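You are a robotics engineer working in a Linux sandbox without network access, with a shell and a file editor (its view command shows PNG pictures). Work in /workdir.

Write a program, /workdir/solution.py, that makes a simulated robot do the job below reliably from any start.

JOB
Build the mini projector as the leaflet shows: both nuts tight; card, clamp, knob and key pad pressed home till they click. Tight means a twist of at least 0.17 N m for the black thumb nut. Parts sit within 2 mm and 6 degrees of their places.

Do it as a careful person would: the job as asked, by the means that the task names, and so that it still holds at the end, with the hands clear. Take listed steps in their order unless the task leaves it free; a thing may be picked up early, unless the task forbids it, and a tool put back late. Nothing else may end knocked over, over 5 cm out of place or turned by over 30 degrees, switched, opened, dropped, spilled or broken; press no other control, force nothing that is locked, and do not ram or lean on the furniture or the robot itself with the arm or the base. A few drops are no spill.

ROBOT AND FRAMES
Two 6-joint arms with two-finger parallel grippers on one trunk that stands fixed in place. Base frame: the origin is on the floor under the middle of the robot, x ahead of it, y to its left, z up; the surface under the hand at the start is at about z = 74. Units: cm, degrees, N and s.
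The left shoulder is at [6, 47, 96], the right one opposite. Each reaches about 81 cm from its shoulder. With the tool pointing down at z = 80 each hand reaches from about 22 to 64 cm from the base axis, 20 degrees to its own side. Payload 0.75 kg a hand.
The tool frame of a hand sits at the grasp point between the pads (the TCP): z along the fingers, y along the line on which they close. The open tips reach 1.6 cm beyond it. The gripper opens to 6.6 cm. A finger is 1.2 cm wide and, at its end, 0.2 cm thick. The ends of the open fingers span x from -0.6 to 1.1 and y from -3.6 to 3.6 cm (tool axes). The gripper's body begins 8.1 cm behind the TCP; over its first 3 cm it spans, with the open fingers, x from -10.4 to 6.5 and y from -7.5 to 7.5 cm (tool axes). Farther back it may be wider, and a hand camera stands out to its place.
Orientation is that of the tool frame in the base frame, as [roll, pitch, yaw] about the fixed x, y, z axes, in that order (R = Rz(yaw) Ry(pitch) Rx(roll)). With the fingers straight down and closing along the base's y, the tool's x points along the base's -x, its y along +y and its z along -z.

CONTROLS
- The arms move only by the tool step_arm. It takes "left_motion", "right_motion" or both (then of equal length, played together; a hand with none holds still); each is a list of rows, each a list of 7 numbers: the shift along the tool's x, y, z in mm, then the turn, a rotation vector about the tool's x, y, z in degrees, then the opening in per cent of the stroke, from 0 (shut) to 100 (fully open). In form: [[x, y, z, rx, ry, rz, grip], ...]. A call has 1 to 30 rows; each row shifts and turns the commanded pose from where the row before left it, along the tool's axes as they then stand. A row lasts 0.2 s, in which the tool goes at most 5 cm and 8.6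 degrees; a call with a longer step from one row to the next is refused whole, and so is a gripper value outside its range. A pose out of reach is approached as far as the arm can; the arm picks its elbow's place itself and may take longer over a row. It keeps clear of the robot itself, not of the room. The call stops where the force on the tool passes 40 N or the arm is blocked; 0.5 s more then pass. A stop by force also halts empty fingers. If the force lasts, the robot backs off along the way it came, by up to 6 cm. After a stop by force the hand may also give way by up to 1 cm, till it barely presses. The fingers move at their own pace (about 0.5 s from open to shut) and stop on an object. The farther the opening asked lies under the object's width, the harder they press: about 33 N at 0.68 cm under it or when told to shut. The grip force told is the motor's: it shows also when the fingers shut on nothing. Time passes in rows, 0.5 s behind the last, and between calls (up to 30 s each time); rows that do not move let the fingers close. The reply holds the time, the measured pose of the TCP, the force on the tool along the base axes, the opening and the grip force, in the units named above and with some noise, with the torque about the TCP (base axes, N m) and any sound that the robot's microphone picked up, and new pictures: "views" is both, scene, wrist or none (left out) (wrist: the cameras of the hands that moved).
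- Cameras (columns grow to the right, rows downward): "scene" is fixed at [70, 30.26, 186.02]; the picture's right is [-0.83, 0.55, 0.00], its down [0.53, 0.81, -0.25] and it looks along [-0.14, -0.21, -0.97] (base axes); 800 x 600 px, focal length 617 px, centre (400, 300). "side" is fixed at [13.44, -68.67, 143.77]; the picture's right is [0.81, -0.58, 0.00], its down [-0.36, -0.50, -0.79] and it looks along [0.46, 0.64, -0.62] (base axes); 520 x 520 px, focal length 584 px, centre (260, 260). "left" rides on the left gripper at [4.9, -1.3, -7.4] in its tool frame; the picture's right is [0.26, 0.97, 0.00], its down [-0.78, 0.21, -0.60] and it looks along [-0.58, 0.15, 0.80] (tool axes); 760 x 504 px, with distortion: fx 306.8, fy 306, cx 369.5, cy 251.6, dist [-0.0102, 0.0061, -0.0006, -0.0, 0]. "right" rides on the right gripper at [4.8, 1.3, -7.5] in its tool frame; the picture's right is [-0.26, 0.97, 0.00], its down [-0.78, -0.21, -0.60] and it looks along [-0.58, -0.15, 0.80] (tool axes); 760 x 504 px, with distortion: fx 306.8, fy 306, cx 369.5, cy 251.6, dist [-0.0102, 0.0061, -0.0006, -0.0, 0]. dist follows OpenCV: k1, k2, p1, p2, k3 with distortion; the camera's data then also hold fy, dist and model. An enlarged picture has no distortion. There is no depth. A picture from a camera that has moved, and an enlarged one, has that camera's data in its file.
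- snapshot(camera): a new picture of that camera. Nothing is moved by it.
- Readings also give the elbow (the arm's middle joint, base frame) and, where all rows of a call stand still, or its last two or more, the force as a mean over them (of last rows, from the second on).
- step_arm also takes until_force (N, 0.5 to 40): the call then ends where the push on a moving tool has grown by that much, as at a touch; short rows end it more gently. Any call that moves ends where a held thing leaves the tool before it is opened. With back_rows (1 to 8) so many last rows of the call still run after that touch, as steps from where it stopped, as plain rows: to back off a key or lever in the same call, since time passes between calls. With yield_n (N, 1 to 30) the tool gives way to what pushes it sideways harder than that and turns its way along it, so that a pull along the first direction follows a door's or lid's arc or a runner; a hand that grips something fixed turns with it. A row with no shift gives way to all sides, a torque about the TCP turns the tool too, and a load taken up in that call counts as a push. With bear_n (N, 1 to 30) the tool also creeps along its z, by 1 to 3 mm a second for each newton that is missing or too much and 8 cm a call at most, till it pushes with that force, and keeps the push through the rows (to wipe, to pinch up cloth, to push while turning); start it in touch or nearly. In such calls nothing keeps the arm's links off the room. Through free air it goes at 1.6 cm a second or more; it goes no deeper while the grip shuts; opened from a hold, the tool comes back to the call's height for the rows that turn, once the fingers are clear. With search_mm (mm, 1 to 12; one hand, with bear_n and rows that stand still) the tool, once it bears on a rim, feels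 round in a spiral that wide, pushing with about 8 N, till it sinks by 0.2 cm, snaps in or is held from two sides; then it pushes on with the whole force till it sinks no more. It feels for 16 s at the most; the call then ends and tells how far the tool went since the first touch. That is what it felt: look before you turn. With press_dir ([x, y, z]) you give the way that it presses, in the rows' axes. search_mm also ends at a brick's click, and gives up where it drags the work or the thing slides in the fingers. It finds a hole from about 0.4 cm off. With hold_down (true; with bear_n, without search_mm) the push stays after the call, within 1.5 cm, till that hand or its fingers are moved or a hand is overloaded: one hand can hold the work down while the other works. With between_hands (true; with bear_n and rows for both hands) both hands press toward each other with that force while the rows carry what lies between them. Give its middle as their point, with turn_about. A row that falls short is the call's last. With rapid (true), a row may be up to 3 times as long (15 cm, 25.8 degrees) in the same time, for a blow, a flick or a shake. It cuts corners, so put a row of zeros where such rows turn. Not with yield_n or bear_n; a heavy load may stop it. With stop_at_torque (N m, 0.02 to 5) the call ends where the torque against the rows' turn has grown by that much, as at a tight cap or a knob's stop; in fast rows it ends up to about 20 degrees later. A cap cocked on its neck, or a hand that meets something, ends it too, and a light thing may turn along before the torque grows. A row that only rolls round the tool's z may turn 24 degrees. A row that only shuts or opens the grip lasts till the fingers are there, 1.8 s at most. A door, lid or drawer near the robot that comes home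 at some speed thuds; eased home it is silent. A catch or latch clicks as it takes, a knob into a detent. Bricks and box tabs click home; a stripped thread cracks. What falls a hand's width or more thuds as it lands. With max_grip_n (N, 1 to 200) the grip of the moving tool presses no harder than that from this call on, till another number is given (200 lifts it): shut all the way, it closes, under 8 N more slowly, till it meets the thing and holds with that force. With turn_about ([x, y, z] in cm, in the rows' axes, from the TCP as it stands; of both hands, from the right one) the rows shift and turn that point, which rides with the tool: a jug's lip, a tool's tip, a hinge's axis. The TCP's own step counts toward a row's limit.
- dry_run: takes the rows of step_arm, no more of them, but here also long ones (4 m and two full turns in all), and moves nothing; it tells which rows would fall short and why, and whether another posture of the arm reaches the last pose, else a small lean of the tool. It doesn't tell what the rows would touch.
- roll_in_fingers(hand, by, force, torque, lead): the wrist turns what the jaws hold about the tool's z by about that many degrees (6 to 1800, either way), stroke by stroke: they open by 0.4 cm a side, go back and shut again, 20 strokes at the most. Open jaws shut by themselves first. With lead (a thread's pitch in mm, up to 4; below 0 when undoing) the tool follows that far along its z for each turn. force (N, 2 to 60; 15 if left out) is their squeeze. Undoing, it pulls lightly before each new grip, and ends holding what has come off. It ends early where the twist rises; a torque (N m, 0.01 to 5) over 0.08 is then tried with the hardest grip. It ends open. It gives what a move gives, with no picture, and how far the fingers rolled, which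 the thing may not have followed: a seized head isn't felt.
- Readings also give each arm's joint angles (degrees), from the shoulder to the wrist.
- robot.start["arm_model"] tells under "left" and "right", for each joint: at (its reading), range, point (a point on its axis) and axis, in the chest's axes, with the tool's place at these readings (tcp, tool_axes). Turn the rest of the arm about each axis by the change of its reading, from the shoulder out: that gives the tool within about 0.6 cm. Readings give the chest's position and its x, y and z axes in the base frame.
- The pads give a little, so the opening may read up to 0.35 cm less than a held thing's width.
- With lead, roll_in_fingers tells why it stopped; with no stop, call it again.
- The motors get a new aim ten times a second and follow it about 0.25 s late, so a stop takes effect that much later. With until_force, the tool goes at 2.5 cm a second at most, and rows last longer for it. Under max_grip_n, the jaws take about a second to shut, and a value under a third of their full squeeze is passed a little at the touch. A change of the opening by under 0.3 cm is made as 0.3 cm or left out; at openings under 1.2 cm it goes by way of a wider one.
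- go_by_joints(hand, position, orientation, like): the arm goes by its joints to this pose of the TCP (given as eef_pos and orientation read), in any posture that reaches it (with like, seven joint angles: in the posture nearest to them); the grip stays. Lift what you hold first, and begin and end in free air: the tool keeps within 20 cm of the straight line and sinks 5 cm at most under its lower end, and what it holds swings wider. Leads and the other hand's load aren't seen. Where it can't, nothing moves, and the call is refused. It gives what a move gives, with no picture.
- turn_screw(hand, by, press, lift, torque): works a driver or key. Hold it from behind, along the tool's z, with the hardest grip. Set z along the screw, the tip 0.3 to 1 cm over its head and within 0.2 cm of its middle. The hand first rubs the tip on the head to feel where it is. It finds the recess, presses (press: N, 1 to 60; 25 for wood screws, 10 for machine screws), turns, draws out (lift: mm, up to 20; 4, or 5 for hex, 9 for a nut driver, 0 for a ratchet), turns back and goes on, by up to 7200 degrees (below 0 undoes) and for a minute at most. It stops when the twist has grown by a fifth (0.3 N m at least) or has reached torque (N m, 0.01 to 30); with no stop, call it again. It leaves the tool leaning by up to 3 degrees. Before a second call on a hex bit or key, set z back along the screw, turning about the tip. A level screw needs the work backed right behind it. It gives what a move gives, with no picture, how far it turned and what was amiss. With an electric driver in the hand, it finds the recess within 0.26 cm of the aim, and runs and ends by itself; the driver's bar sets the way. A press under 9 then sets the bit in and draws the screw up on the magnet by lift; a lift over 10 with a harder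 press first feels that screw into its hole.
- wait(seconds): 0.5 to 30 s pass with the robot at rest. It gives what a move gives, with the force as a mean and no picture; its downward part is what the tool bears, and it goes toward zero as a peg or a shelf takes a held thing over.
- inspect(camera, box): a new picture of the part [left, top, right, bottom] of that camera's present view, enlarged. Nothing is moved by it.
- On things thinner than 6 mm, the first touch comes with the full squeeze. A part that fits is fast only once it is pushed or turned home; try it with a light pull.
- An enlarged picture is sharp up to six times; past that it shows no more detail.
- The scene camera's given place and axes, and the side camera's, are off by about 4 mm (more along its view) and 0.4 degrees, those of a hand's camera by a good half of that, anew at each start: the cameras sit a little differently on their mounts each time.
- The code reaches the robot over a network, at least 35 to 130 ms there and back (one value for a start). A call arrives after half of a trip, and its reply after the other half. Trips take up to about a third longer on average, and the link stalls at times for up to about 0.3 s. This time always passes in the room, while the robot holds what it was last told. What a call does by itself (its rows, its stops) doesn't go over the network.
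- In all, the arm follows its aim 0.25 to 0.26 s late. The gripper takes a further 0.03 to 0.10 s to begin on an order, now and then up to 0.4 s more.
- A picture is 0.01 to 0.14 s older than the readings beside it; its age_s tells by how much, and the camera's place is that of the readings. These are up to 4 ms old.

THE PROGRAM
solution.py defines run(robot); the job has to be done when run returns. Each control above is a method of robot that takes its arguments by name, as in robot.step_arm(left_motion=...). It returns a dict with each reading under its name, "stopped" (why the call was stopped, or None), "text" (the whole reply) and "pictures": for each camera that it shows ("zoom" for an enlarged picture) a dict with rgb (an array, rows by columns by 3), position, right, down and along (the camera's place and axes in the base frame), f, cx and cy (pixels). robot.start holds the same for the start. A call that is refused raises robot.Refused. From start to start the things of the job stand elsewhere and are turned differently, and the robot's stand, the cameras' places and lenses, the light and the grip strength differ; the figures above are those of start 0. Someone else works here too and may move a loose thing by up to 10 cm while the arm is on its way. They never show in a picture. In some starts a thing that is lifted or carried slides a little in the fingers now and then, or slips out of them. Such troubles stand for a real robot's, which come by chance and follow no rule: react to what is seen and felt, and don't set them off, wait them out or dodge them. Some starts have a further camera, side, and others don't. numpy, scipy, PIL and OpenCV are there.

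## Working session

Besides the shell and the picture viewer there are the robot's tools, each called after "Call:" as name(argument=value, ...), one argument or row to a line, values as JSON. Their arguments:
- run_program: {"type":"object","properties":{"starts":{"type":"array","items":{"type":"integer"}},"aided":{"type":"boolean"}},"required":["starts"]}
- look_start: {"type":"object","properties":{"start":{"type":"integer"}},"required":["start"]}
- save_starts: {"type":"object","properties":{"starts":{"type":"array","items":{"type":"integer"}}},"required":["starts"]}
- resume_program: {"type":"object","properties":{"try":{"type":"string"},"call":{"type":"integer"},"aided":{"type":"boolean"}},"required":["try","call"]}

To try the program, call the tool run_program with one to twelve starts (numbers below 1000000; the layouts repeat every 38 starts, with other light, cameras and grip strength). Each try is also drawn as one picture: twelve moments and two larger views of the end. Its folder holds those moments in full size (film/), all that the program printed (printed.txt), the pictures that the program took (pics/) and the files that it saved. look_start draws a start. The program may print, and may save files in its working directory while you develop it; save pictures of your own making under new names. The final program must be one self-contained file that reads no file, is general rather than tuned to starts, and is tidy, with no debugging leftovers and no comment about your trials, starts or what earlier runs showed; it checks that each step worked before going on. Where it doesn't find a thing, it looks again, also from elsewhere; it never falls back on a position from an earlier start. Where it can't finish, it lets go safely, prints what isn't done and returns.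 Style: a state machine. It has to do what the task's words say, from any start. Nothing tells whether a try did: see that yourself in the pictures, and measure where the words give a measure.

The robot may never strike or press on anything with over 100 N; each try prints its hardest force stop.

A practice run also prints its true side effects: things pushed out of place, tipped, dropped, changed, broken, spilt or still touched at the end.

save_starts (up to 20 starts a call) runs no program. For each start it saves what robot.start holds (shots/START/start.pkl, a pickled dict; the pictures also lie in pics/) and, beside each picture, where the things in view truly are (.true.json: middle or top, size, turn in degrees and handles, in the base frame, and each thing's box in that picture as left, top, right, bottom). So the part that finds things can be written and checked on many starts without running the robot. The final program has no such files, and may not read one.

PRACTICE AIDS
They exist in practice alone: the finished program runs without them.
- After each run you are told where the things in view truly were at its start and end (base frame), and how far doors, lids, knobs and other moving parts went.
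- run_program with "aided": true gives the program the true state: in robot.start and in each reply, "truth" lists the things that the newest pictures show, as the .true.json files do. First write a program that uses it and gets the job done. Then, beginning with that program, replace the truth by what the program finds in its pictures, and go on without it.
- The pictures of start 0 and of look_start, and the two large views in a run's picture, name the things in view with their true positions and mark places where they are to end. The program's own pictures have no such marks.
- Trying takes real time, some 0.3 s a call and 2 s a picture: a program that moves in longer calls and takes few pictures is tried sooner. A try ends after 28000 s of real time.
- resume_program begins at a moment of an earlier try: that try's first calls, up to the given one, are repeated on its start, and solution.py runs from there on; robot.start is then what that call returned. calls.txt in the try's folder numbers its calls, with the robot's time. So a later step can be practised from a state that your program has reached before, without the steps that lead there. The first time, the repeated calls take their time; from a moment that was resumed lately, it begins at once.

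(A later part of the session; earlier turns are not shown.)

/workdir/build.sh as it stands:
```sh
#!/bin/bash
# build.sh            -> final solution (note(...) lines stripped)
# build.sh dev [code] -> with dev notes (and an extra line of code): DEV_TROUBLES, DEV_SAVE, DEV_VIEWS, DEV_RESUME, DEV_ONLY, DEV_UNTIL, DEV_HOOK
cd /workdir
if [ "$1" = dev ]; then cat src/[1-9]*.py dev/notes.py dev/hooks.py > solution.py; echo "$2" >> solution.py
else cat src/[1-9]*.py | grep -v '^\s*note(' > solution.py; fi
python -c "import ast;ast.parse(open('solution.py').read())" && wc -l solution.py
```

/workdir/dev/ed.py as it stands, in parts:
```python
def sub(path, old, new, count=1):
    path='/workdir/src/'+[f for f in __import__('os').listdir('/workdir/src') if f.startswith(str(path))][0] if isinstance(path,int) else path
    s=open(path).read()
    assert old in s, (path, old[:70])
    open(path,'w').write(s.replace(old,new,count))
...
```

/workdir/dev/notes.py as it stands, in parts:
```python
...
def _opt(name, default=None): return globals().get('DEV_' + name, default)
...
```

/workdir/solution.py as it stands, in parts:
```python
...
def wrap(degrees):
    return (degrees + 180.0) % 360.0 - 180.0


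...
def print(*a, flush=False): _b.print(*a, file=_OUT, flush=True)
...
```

```bash
cd /workdir; sed -n 536,600p src/80_job.py; sed -n 640,700p runs/044_start110/log.txt | cut -c1-220
```

```text
            arm.glide(line(arm.pose, top, 1.5))

    def round_nut(self):
        """The tool pose with the fingers round the nut on its stud, and the wrist at the start of a stroke."""
        pose = shift(*apply(self.host.pose, self.step.seat[:3, 3])) @ turn(0, 180) @ shift(z=-TIP - 0.55)
        return pose @ turn(2, -STROKE - MIRROR[self.arm.hand] * self.arm.angles(pose)[5]) @ shift(-0.1)

    def return_to_nut(self):
        """Comes back from above, once the nut shows on its stud."""
        arm, thing = self.arm, self.thing
        self.travel(arm, raised(self.round_nut(), 7))
        gone = self.look(thing, WIDE)[1]
        if gone:
            self.world.forget(gone)
        if gone is thing or not gone and np.linalg.norm((thing.local - self.step.seat)[:2, 3]) > 0.35:
            self.turned = None
        if gone or self.turned is None:
            raise Trouble("the nut does not show on its stud")
        arm.glide(line(arm.pose, self.round_nut(), 1.0))

    def regrip(self):
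        """Opens the fingers, winds the wrist back, looks where the stud is now and takes the nut anew."""
        arm = self.arm
        arm.set_grip(3.8)
        if arm.miss(self.round_nut())[2] < -2:
            self.return_to_nut()
        else:
            arm.play(arm.roll_rows(-STROKE - arm.roll, 24))
        before = self.round_nut()
        self.chassis.loosen(NUDGED * 9)
        self.sight_work(self.close_view())
        pose = self.round_nut()
        if gap(before, pose)[0] > 0.8:
            return False
        arm.glide([pose] * 2)
        for slack in (0.13, 0.14, 0.17, 0.2, 0.24, 0.28, 0.32):
            if np.linalg.norm(arm.miss(pose)) > slack:
                arm.settle(pose)
        arm.set_grip(0)
        return self.leg.grip.width - 0.45 < arm.opening < self.leg.grip.width + 0.25

    def screw(self):
        """Runs the nut down stroke by stroke till the twist stops the wrist, then makes sure of that twist."""
        arm, limit = self.arm, TIGHT + 0.05
        for _ in range(14):
            if not self.regrip():
                break
            stopped = arm.play(arm.roll_rows(2 * STROKE, 24 if self.turned < 1400 else 11), stop_at_torque=limit)
            self.turned += arm.roll + STROKE
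            note("stroke", self, self.turned, stopped)
            if not self.fingers_full() or stopped and "torque" not in stopped:
                break
            for _ in range(4 if stopped or arm.twist > TIGHT else 0):
                arm.play(arm.roll_rows(2.5, 1.25) + arm.rows_to([arm.aim] * 2))
                note("stroke", self, self.turned, "")
                if arm.twist > limit + 0.03:
                    self.withdraw(3.8)
                    return self.verify
            if stopped and self.turned > 1800:
                limit = max(TIGHT, limit - 0.02)
        self.world.forget(self.chassis)
        self.withdraw(3.8)
        raise Trouble("the nut is not tight yet")

    def push_home(self):
   DOWN h 0.88 of 1.00 xy[-1.4 -0.5] F[2 1 4] RIM
   ROCK0 h 0.88 -> 0.51 xy[-1.1 -1.8] F[3 -2 8] 
   see #192 nut 0.36 d=[-0.1 -0.0 -0.4] [-0.3 -3.9 -0.3] err [-42 189 5]
RELEASE t=1000 cpu=97 c595
SCREW t=1001 cpu=97 c596
   see #193 projector 0.81 d=[-0.2 -0.3 0.0] [-0.1 -0.0 -0.0] 
   servo [-1.2 -0.8 -1.2] [-0.6 0.6 -0.1]
   stroke 318.94 twist 0.05 z 82.16 q6 -159 open 2.02 f 32.9 F[1 -3 1] [0.19 -0.08 2.10] 
   see #194 projector 0.80 d=[-2.2 -0.6 0.0] [-0.1 -0.0 1.2] 
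   servo [0.2 -1.8 -0.4] [1.0 1.6 -0.6] [1.7 -1.2 -0.7] [-0.3 -0.3 -0.7]
   stroke 638.45 twist 0.01 z 82.23 q6 -160 open 2.08 f 32.7 F[1 0 -0] [0.04 0.11 2.17] 
   see #195 projector 0.81 d=[-0.5 0.0 0.0] [-0.0 -0.0 0.4] 
   servo [0.4 -0.6 -1.3] [0.5 1.2 -1.6] [0.6 0.7 -1.5]
   stroke 957.57 twist 0.06 z 82.35 q6 -159 open 2.07 f 33.0 F[1 -3 -0] [0.10 0.04 2.29] 
   see #196 projector 0.81 d=[-1.0 -0.3 0.0] [-0.0 -0.0 0.8] 
   servo [-0.2 0.7 -2.4] [1.0 -0.1 -1.3]
   stroke 1276.11 twist 0.02 z 82.27 q6 -159 open 2.02 f 33.0 F[1 -4 0] [0.29 -0.12 2.21] 
   see #197 projector 0.81 d=[-2.7 -0.7 0.0] [0.1 0.0 1.1] 
   servo [0.4 -0.7 -1.4] [0.4 -0.6 -1.5]
   stroke 1595.87 twist 0.05 z 82.32 q6 -160 open 2.08 f 33.3 F[1 -0 0] [0.09 0.10 2.26] 
   see #198 projector 0.81 d=[-0.6 0.2 0.0] [0.1 0.0 0.5] 
   servo [0.4 -0.0 -0.6]
   stroke 1914.92 twist 0.09 z 82.30 q6 -159 open 2.06 f 32.5 F[0 -4 -1] [0.36 -0.14 2.23] 
   TRUTH c649 finned lamp block [38.4 10.7 77.0] -> [37.9 10.8 77.0] tilt 0 yaw -102.0
   TRUTH c649 cooling fan [32.6 11.0 76.8] -> [32.1 10.9 76.8] tilt 0 yaw 78.0
   see #199 projector 0.80 d=[-2.7 -0.5 0.0] [0.1 0.0 1.4] 
   TEXT c653 stopped in row 25 (left hand): the torque grew by the amount asked; the commanded pose is now the measured one
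   servo [-1.0 0.1 -1.0]
   stroke 2161.59 twist -0.19 z 82.20 q6 -87 open 2.04 f 32.3 F[-0 1 0] [-0.05 0.26 2.13]  the torque grew by the amount asked; th
   stroke 2161.59 twist 0.17 z 82.20 q6 -88 open 2.02 f 33.0 F[0 1 0] [-0.03 0.27 2.13] 
   stroke 2161.59 twist 0.22 z 82.20 q6 -90 open 2.02 f 33.1 F[-0 1 0] [-0.06 0.26 2.13] 
   stroke 2161.59 twist 0.24 z 82.21 q6 -93 open 2.02 f 32.9 F[-0 -0 1] [-0.11 0.26 2.14] 
   stroke 2161.59 twist 0.05 z 82.19 q6 -96 open 1.99 f 32.9 F[1 -0 3] [-0.16 0.26 2.12] 
   see #200 projector 0.80 d=[-2.3 -0.2 0.0] [0.0 0.0 1.4] 
   TEXT c666 stopped in row 3 (left hand): the torque grew by the amount asked; the commanded pose is now the measured one
   servo [1.1 -1.5 0.8] [-1.9 1.6 -1.5] [-0.5 0.7 0.0]
   stroke 2170.72 twist -0.27 z 82.16 q6 151 open 1.99 f 32.9 F[1 -4 -4] [-0.28 -0.07 2.09] the torque grew by the amount asked; the
   stroke 2170.72 twist -0.03 z 82.16 q6 149 open 1.98 f 32.8 F[1 -3 -3] [-0.31 -0.07 2.09] 
   stroke 2170.72 twist -0.02 z 82.16 q6 147 open 1.95 f 33.6 F[-0 -3 1] [-0.36 -0.09 2.09] 
   stroke 2170.72 twist -0.01 z 82.17 q6 144 open 1.91 f 32.5 F[1 -3 -4] [-0.31 -0.12 2.10] 
   stroke 2170.72 twist 0.04 z 82.17 q6 142 open 1.89 f 32.7 F[-0 -3 -0] [-0.35 -0.13 2.10] 
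   see #201 projector 0.80 d=[-1.6 1.1 0.1] [0.0 -0.0 0.7] 
   TEXT c678 stopped in row 3 (left hand): the torque grew by the amount asked; the commanded pose is now the measured one
   servo [0.9 -0.3 -2.2] [0.5 0.8 0.1]
   stroke 2177.68 twist -0.24 z 82.21 q6 153 open 1.96 f 33.9 F[2 -5 -4] [-0.39 -0.05 2.14] the torque grew by the amount asked; the
   stroke 2177.68 twist -0.03 z 82.21 q6 152 open 1.92 f 33.1 F[1 -3 -5] [-0.34 -0.12 2.14] 
   stroke 2177.68 twist -0.05 z 82.20 q6 149 open 1.88 f 33.2 F[1 -4 -3] [-0.42 -0.12 2.12] 
   stroke 2177.68 twist 0.04 z 82.19 q6 147 open 1.86 f 33.3 F[0 -3 -1] [-0.44 -0.12 2.11] 
   stroke 2177.68 twist 0.05 z 82.22 q6 144 open 1.83 f 33.3 F[1 -3 -0] [-0.48 -0.13 2.14] 
   see #202 projector 0.80 d=[-1.0 1.5 0.1] [0.1 0.0 0.8] 
   TEXT c690 stopped in row 2 (left hand): the torque grew by the amount asked; the commanded pose is now the measured one
   servo [1.4 0.1 0.8] [1.1 0.8 1.0]
   stroke 2182.10 twist -0.16 z 82.13 q6 156 open 2.04 f 32.5 F[1 -2 -1] [-0.13 -0.08 2.06] the torque grew by the amount asked; the
   stroke 2182.10 twist 0.20 z 82.14 q6 154 open 2.02 f 33.5 F[1 -1 -1] [-0.10 -0.09 2.06] 
VERIFY t=1141 cpu=100 c693
   see #203 projector 0.81 d=[-1.2 0.3 0.0] [0.1 0.1 0.7] 
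   VERIFY #204 nut snug 0.42 loose 0.44 [0.2 0.9 -0.4] [0.6 -1.2 -4.8]
   SEATED nut [165.1 100.5 -1.0] OFF
CHOOSE t=1141 cpu=100 c694
   plan keypad right w1.8 lean12->(38,6)12
APPROACH t=1150 cpu=100 c697
```

```bash
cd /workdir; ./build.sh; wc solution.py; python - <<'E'
import ast,re,collections
src=open('/workdir/solution.py').read()
t=ast.parse(src)
words=collections.Counter(re.findall(r'[A-Za-z_][A-Za-z_0-9]*',src))
for n in ast.walk(t):
    if isinstance(n,(ast.FunctionDef,ast.ClassDef)) and words[n.name]<2: print('unused def',n.name)
for n in t.body:
    if isinstance(n,ast.Assign):
        for x in ast.walk(n.targets[0]):
            if isinstance(x,ast.Name) and words[x.id]<2: print('unused const',x.id)
    if isinstance(n,(ast.Import,ast.ImportFrom)):
        for a in n.names:
            nm=(a.asname or a.name).split('.')[0]
            if words[nm]<2: print('unused import',nm)
# unused locals
for f in ast.walk(t):
    if isinstance(f,ast.FunctionDef):
        st=set();ld=set()
        for x in ast.walk(f):
            if isinstance(x,ast.Name):
                (st if isinstance(x.ctx,ast.Store) else ld).add(x.id)
        for v in st-ld:
            if v!='_': print('unused local',f.name,v)
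        for a in f.args.args:
            if a.arg not in ld and a.arg not in('self','cls','_'): print('unused arg',f.name,a.arg)
# attributes stored but never loaded
st=set();ld=set()
for x in ast.walk(t):
    if isinstance(x,ast.Attribute):
        (st if isinstance(x.ctx,ast.Store) else ld).add(x.attr)
print('attrs never read',st-ld)
print('max line',max(len(l) for l in src.splitlines()))
E
grep -n -i "truth\|open(\|pickle\|debug\|TODO\|trial\|start [0-9]\|run 0\|note(" solution.py; grep -n "print(" solution.py; grep -c "#" solution.py; sed -n 1,45p solution.py
```

```text
2834 solution.py
  2834  18028 147994 solution.py
unused def wrap
unused local sightings score
attrs never read {'force'}
max line 158
831:    def rate(trials, table):
832:        u = np.clip(trials @ steps_u + (cells + 0.5), 0, width - 1).astype(np.int32)
833:        v = np.clip(trials @ steps_v + (cells + 0.5), 0, width - 1).astype(np.int32)
834:        return table.ravel().take(base + v * width + u).sum(1) - 0.004 * (trials ** 2).sum(1)
838:    trials = (rng.standard_normal((2500, 6)) * 1.25).astype(np.float32)
839:    trials[0] = 0
843:            copies = np.repeat(trials, 1000 // len(trials), 0)
844:            trials = np.vstack([trials, copies + rng.standard_normal(copies.shape) @ jitter.T]).astype(np.float32)
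845:        scores = rate(trials, table)
848:            best.append((scores.max(), trials[scores.argmax()]))
849:            apart = trials - best[-1][1]
851:        trials = np.array([t for _, t in best])
2159:                print("%s: %s" % (state.__name__, trouble))
2162:        print("not done: " + ", ".join(step.name for step in self.steps) if self.steps else "the projector is built")
22
import collections
import copy
import functools
import itertools
import math
import types

import cv2
import numpy as np
from scipy.spatial import ConvexHull, KDTree
from scipy.spatial.transform import Rotation

TABLE = 74.0
HANDS = ("left", "right")
UP = np.array([0.0, 0.0, 1.0])
DEG = math.pi / 180


# ---------------------------------------------------------------- rigid poses (4 x 4, cm)

def shift(x=0.0, y=0.0, z=0.0):
    T = np.eye(4)
    T[:3, 3] = x, y, z
    return T


def turn(axis, degrees):
    """Rotation about the x (0), y (1) or z (2) axis."""
    c, s = math.cos(degrees * DEG), math.sin(degrees * DEG)
    i, j = (axis + 1) % 3, (axis + 2) % 3
    T = np.eye(4)
    T[i, i] = T[j, j] = c
    T[i, j], T[j, i] = -s, s
    return T


def inv(T):
    out = np.eye(4)
    out[:3, :3] = T[:3, :3].T
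    out[:3, 3] = -T[:3, :3].T @ T[:3, 3]
    return out


def apply(T, points):
    return np.asarray(points) @ T[:3, :3].T + T[:3, 3]
```

```bash
cd /workdir; grep -n "def wrap" -A4 src/*.py; grep -n "wrap(" -r dev src | head; grep -n "def sightings" -A28 src/*.py | cut -c1-200; grep -n "\.force" -r src dev/notes.py dev/hooks.py; sed -n 1,52p src/80_job.py; sed -n 675,722p src/80_job.py
```

```text
src/10_geom.py:87:def wrap(degrees):
src/10_geom.py-88-    return (degrees + 180.0) % 360.0 - 180.0
src/10_geom.py-89-
src/10_geom.py-90-
src/10_geom.py-91-def heading(T, axis=0):
src/10_geom.py:87:def wrap(degrees):
src/46_hunt.py:42:def sightings(view, kind, others, centre, reach, count):
src/46_hunt.py-43-    """The poses, within reach (cm) of a place, whose outlines best match the view's unexplained edges."""
src/46_hunt.py-44-    shape, eye = kind.shape, view.pose[:3, 3]
src/46_hunt.py-45-    view = view.shrunk(min(1.0, np.clip(20 / shape.radius, 5.5, 12) / view.scale_at(centre)))
src/46_hunt.py-46-    paints, paint_of = np.unique(shape.colours, axis=0, return_inverse=True)
src/46_hunt.py-47-    pad, middle = int(1.6 * shape.radius * view.scale_at(centre)), view.project(centre)
src/46_hunt.py-48-    maps = np.pad(novel_edges(view, others, paints), ((0, 0), (0, 0), (pad, pad), (pad, pad)), constant_values=0.15)
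src/46_hunt.py-49-    places = pixel_grid((0, 0), view.size)[::2, ::2].reshape(-1, 2).astype(int)
src/46_hunt.py-50-    places = places[np.linalg.norm(places - middle, axis=1) < reach * view.scale_at(centre)]
src/46_hunt.py-51-    cells, found = (places[:, 1] + pad) * maps.shape[3] + places[:, 0] + pad, []
src/46_hunt.py-52-
src/46_hunt.py-53-    def facing(point):
src/46_hunt.py-54-        return shift(*point) @ tipping(UP, unit(point - eye))
src/46_hunt.py-55-
src/46_hunt.py-56-    ahead = facing(centre)
src/46_hunt.py-57-    for side in aspects(kind) if len(places) else ():
src/46_hunt.py-58-        side = side @ shift(*-shape.centre)
src/46_hunt.py-59-        edges = Outline(view, shape, ahead @ side, [], 2000)
src/46_hunt.py-60-        pick = thin(len(edges.uv), 70)
src/46_hunt.py-61-        flip = np.where(cast(view, [(shape, ahead @ side)], edges.uv[pick] - 1.3 * edges.normal[pick])[0] == 0, 1, -1)[:, None]
src/46_hunt.py-62-        normal = edges.normal[pick] * flip
src/46_hunt.py-63-        paint = paint_of.ravel()[cast(view, [(shape, ahead @ side)], edges.uv[pick] - 1.3 * normal)[1]]
src/46_hunt.py-64-        for angle in range(0, 360, 15) if len(pick) > 10 else ():
src/46_hunt.py-65-            u, v = np.clip(view.project(apply(ahead @ turn(2, angle) @ side, shape.samples[edges.index[pick]])) - middle, -pad, pad - 1).round().astype(int).T
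src/46_hunt.py-66-            way = np.round((np.arctan2(normal[:, 1], normal[:, 0]) / DEG + angle) / 360 * HEADINGS).astype(int) % HEADINGS
src/46_hunt.py-67-            offsets = ((way * len(paints) + paint) * maps.shape[2] + v) * maps.shape[3] + u
src/46_hunt.py-68-            scores = edges.weight[pick] @ maps.ravel().take(offsets[:, None] + cells) / edges.weight[pick].sum()
src/46_hunt.py-69-            found.append(((scores.max() - 0.15) * len(edges.uv) ** 0.4, places[scores.argmax()], turn(2, angle) @ side))
src/46_hunt.py-70-    poses = []
src/55_arm.py:69:        self.force = np.array(reply.get(self.hand + "_mean force", reply[self.hand + "_contact_force"]))
dev/notes.py:97:    elif kind == 'descend': print('   DOWN h %.2f of %.2f xy%s F%s %s' % (a[1], a[2], _f(a[3][:2] * 10, 1), _f(a[0].arm.force, 0), 'RIM' if a[1] > a[2] - 0.25 else ''))
dev/notes.py:98:    elif kind == 'rock': print('   ROCK%d h %.2f -> %.2f xy%s F%s %s' % (a[1], a[2], a[0].height(), _f(a[0].arm.miss(a[0].goal(), a[0].thing.local[:3, 3])[:2] * 10, 1), _f(a[0].arm.force, 0), 'CLICK' if 'snap' in a[0].arm.heard else ''))
dev/notes.py:101:    elif kind == 'stroke': x = a[0].arm; print('   stroke %.2f twist %.2f z %.2f q6 %.0f open %.2f f %s F%s' % (a[1], x.twist, x.pose[2, 3], x.joints.read[5], x.opening, x.reply[x.hand + '_gripper_force'], _f(x.force, 0)), _f(apply(inv(x.pose) @ a[0].host.pose, a[0].step.seat[:3, 3])), (a[2] or '')[30:70])
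dev/notes.py:102:    elif kind == 'press': print('   press %d h %.2f F%s %s' % (a[1], a[2], _f(a[0].arm.force, 0), 'CLICK' if 'snap' in a[0].arm.heard else ''))


# ---------------------------------------------------------------- the job, as a state machine

IN_HAND = np.diag(np.square([0.12, 0.04, 0.12, 1.2 * DEG, 2.5 * DEG, 1.2 * DEG]))
SET_FREE, NUDGED = spread(0.12, 0.12, 2, 2), spread(0.07, 0.003, 0.02, 0.4)
ELBOW_ROOM = Shape([box(13, 10, (0, 7), GREY, True)], 5)
ROCKING = ((2.5, 0.12), (4.5, 0.22), (7.0, 0.32))
CATCH = {None: 0.0, "click": 0.2, "screw": 0.55}
STROKE, TIGHT = 160.0, 0.17
CHASSIS_WEIGHT, SHOULDER_LIMIT = 6.0, 16.2
VIEWPOINTS = ((-50, 20, 0.3), (50, 20, 0.3), (0, 24, 0.85), (120, 24, 0.85), (-120, 24, 0.85), (-70, 24, 0.85), (70, 24, 0.85), (0, 30, 0.3))
MOST_TROUBLES = 40


class Job:
    """Each state is a method that returns the next one."""

    def __init__(self, robot):
        self.robot, self.world = robot, World(robot)
        self.planner, self.arms = Planner(self.world), self.world.arms
        self.chassis, self.bench = self.world.named("chassis"), None
        self.steps, self.troubles, self.fumbles = list(LEAFLET_STEPS), 0, 0
        self.arm = self.thing = self.leg = self.step = self.host = self.turned = None

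    def run(self):
        state = self.survey
        while state:
            note("state", self, state.__name__)
            try:
                state = state()
            except (Trouble, self.robot.Refused) as trouble:
                print("%s: %s" % (state.__name__, trouble))
                self.troubles += 1
                state = self.recover if self.troubles < MOST_TROUBLES + 5 else None
        print("not done: " + ", ".join(step.name for step in self.steps) if self.steps else "the projector is built")

    @property
    def holding(self):
        return self.thing is not None and self.thing.held

    @property
    def seating(self):
        return bool(self.step and self.leg and self.leg.final)

    @property
    def clicked(self):
        return self.seating and self.step.finish == "click" and self.arm.heard.rfind("snap") > self.arm.heard.rfind("pop")

    # -- moving about

    def carried(self, arm):
    # -- when something went wrong

    def recover(self):
        """Gets the hand clear. What it still holds, it keeps."""
        arm, thing = self.arm, self.thing
        if arm is None:
            return self.choose
        arm.set_grip(arm.grip)
        if self.clicked:
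            return self.release
        if self.holding and not self.fingers_full():
            self.world.forget(thing)
        if self.carried(arm):
            self.fumbles += 1
        else:
            arm.set_grip(max(arm.grip, arm.opening + 0.6), max_grip_n=200)
        if self.leg and thing:
            thing.shunned.append((self.leg.hand, self.leg.grip.pose))
        self.rise(arm)
        return self.choose

    def let_go(self):
        """Lowers what is held till it touches a free part of the table, and opens the fingers."""
        thing = self.thing
        self.take_over(thing.parent.parent.hand)
        arm = self.arm
        spots = np.array([(x, y) for x in range(24, 60, 3) for y in range(-36, 46, 3)], float)
        poses = np.array([shift(*spot - thing.centre[:2]) @ arm.pose for spot in spots])
        room = np.minimum(self.world.room(spots, thing) - thing.shape.radius, 4)
        self.travel(arm, poses[np.argmax(room - strain(arm.hand, poses))])
        low = raised(arm.pose, self.headroom(arm) - (TRAVEL_HEIGHT - TABLE) - 0.3)
        arm.play(arm.rows_to(arm.aims_along([arm.angles(pose) for pose in line(arm.pose, low, 1.0)])), until_force=12)
        self.world.forget(thing)
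        arm.set_grip(arm.opening + 1.0)
        self.rise(arm)
        return self.choose

    def finish(self):
        for arm in self.arms.values():
            self.park(arm)


def run(robot):
    Job(robot).run()
```

```bash
cd /workdir/dev; sed -n 70,80p ../src/46_hunt.py | cut -c1-200; sed -n 62,74p ../src/55_arm.py; head -20 notes.py | cut -c1-160
```

```text
    poses = []
    for score, uv, side in sorted(found, key=lambda entry: -entry[0])[:8 * count]:
        pose = facing(view.on_plane(uv, centre[2])) @ side
        if len(poses) < count and not any(kind.alike(pose @ guise, other, 0.25 * shape.radius) for other in poses for guise in kind.guises):
            poses.append(pose)
    return poses


def landed(shape, pose, eye, others):
    """The pose moved along the eye's ray to where the shape first is clear of the table and of the other things."""
    ray = unit(eye - apply(pose, shape.centre))

    def link_items(self):
        frames = link_frames(self.hand, self.joints.read)
        return [(UPPER_LINK, frames[1]), (FORE_LINK, frames[2])]

    def take(self, reply):
        self.reply, self.opening = reply, reply[self.hand + "_opening"]
        self.force = np.array(reply.get(self.hand + "_mean force", reply[self.hand + "_contact_force"]))
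        self.twist = -pose_of(reply, self.hand)[:3, 2] @ reply[self.hand + "_wrist_torque"]
        self.heard += reply["text"]
        read = inverse(self.hand, pose_of(reply, self.hand))
        told = np.delete(reply[self.hand + "_joint angles"], 2)
        self.follow(read if np.abs(read - told).max() < 3 else told)


import pickle, io, os, time as _t, traceback
_N = [0]; _J = [None]; _SERVO = []; _T0 = _t.process_time(); _LOG = []; _VIEWS = []; _CALLS = [0]; _TRUTH = [[]]
_TN = dict(chassis='chassis', lamp='lamp', funnel='funnel', fan='fan', board='board', speaker='speaker', lens='projector lens', cover='cover', card='card', clam
_TN.update({'white plate': 'grooved', 'orange plate': 'orange', 'blue plate': 'blue'})
import builtins as _b
_OUT = open('log.txt', 'w')
def print(*a, flush=False): _b.print(*a, file=_OUT, flush=True)
def _f(v, n=2): return '[' + ' '.join('%.*f' % (n, x) for x in np.ravel(v)) + ']'
def _opt(name, default=None): return globals().get('DEV_' + name, default)
class _Proxy:
    def __init__(s, robot, start=None): s._r = robot; s.start = start or robot.start; s.Refused = robot.Refused
    def __getattr__(s, name):
        f = getattr(s._r, name)
        def call(**k):
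            r = f(**k); _CALLS[0] += 1
            if 'truth' in r and r.get('pictures'): _TRUTH[0] = r['truth']; _moved(r['truth'])
            if name not in ('inspect', 'snapshot'):
                _LOG.append((_CALLS[0], name, k, {a: b for a, b in r.items() if a not in ('pictures', 'truth')}))
```

```bash
cd /workdir/dev; export OMP_NUM_THREADS=1 OPENBLAS_NUM_THREADS=1; python - <<'E'
from ed import *
sub(10,'''def wrap(degrees):
    return (degrees + 180.0) % 360.0 - 180.0


''','')
sub(46,'for score, uv, side in sorted(found','for _, uv, side in sorted(found')
sub(55,'''        self.force = np.array(reply.get(self.hand + "_mean force", reply[self.hand + "_contact_force"]))
''','')
s=open('notes.py').read()
s=s.replace("def _opt(","Arm.force = property(lambda s: np.array(s.reply.get(s.hand + '_mean force', s.reply[s.hand + '_contact_force'])))\ndef _opt(",1)
open('notes.py','w').write(s)
E
cd ..; grep -n "force" src/55_arm.py | head; ./build.sh; python -c "
import importlib.util
s=importlib.util.spec_from_file_location('s','/workdir/solution.py');m=importlib.util.module_from_spec(s);s.loader.exec_module(m);print('ok',m.run)"; cp solution.py data/solution_045.py; rm -rf __pycache__
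```

```text
152:    def leaning(self, pose, force):
153:        """The command that keeps the tool at a pose while it bears straight down with this force."""
155:        torques = -force * jacobian(self.hand, q)[2] / 100
192:    def rock(self, pose, force, size):
194:        q = inverse(self.hand, self.leaning(pose, force)) - self.FRICTION * self.way * self.WRIST
2829 solution.py
ok <function run at 0x7feec0901120>
```

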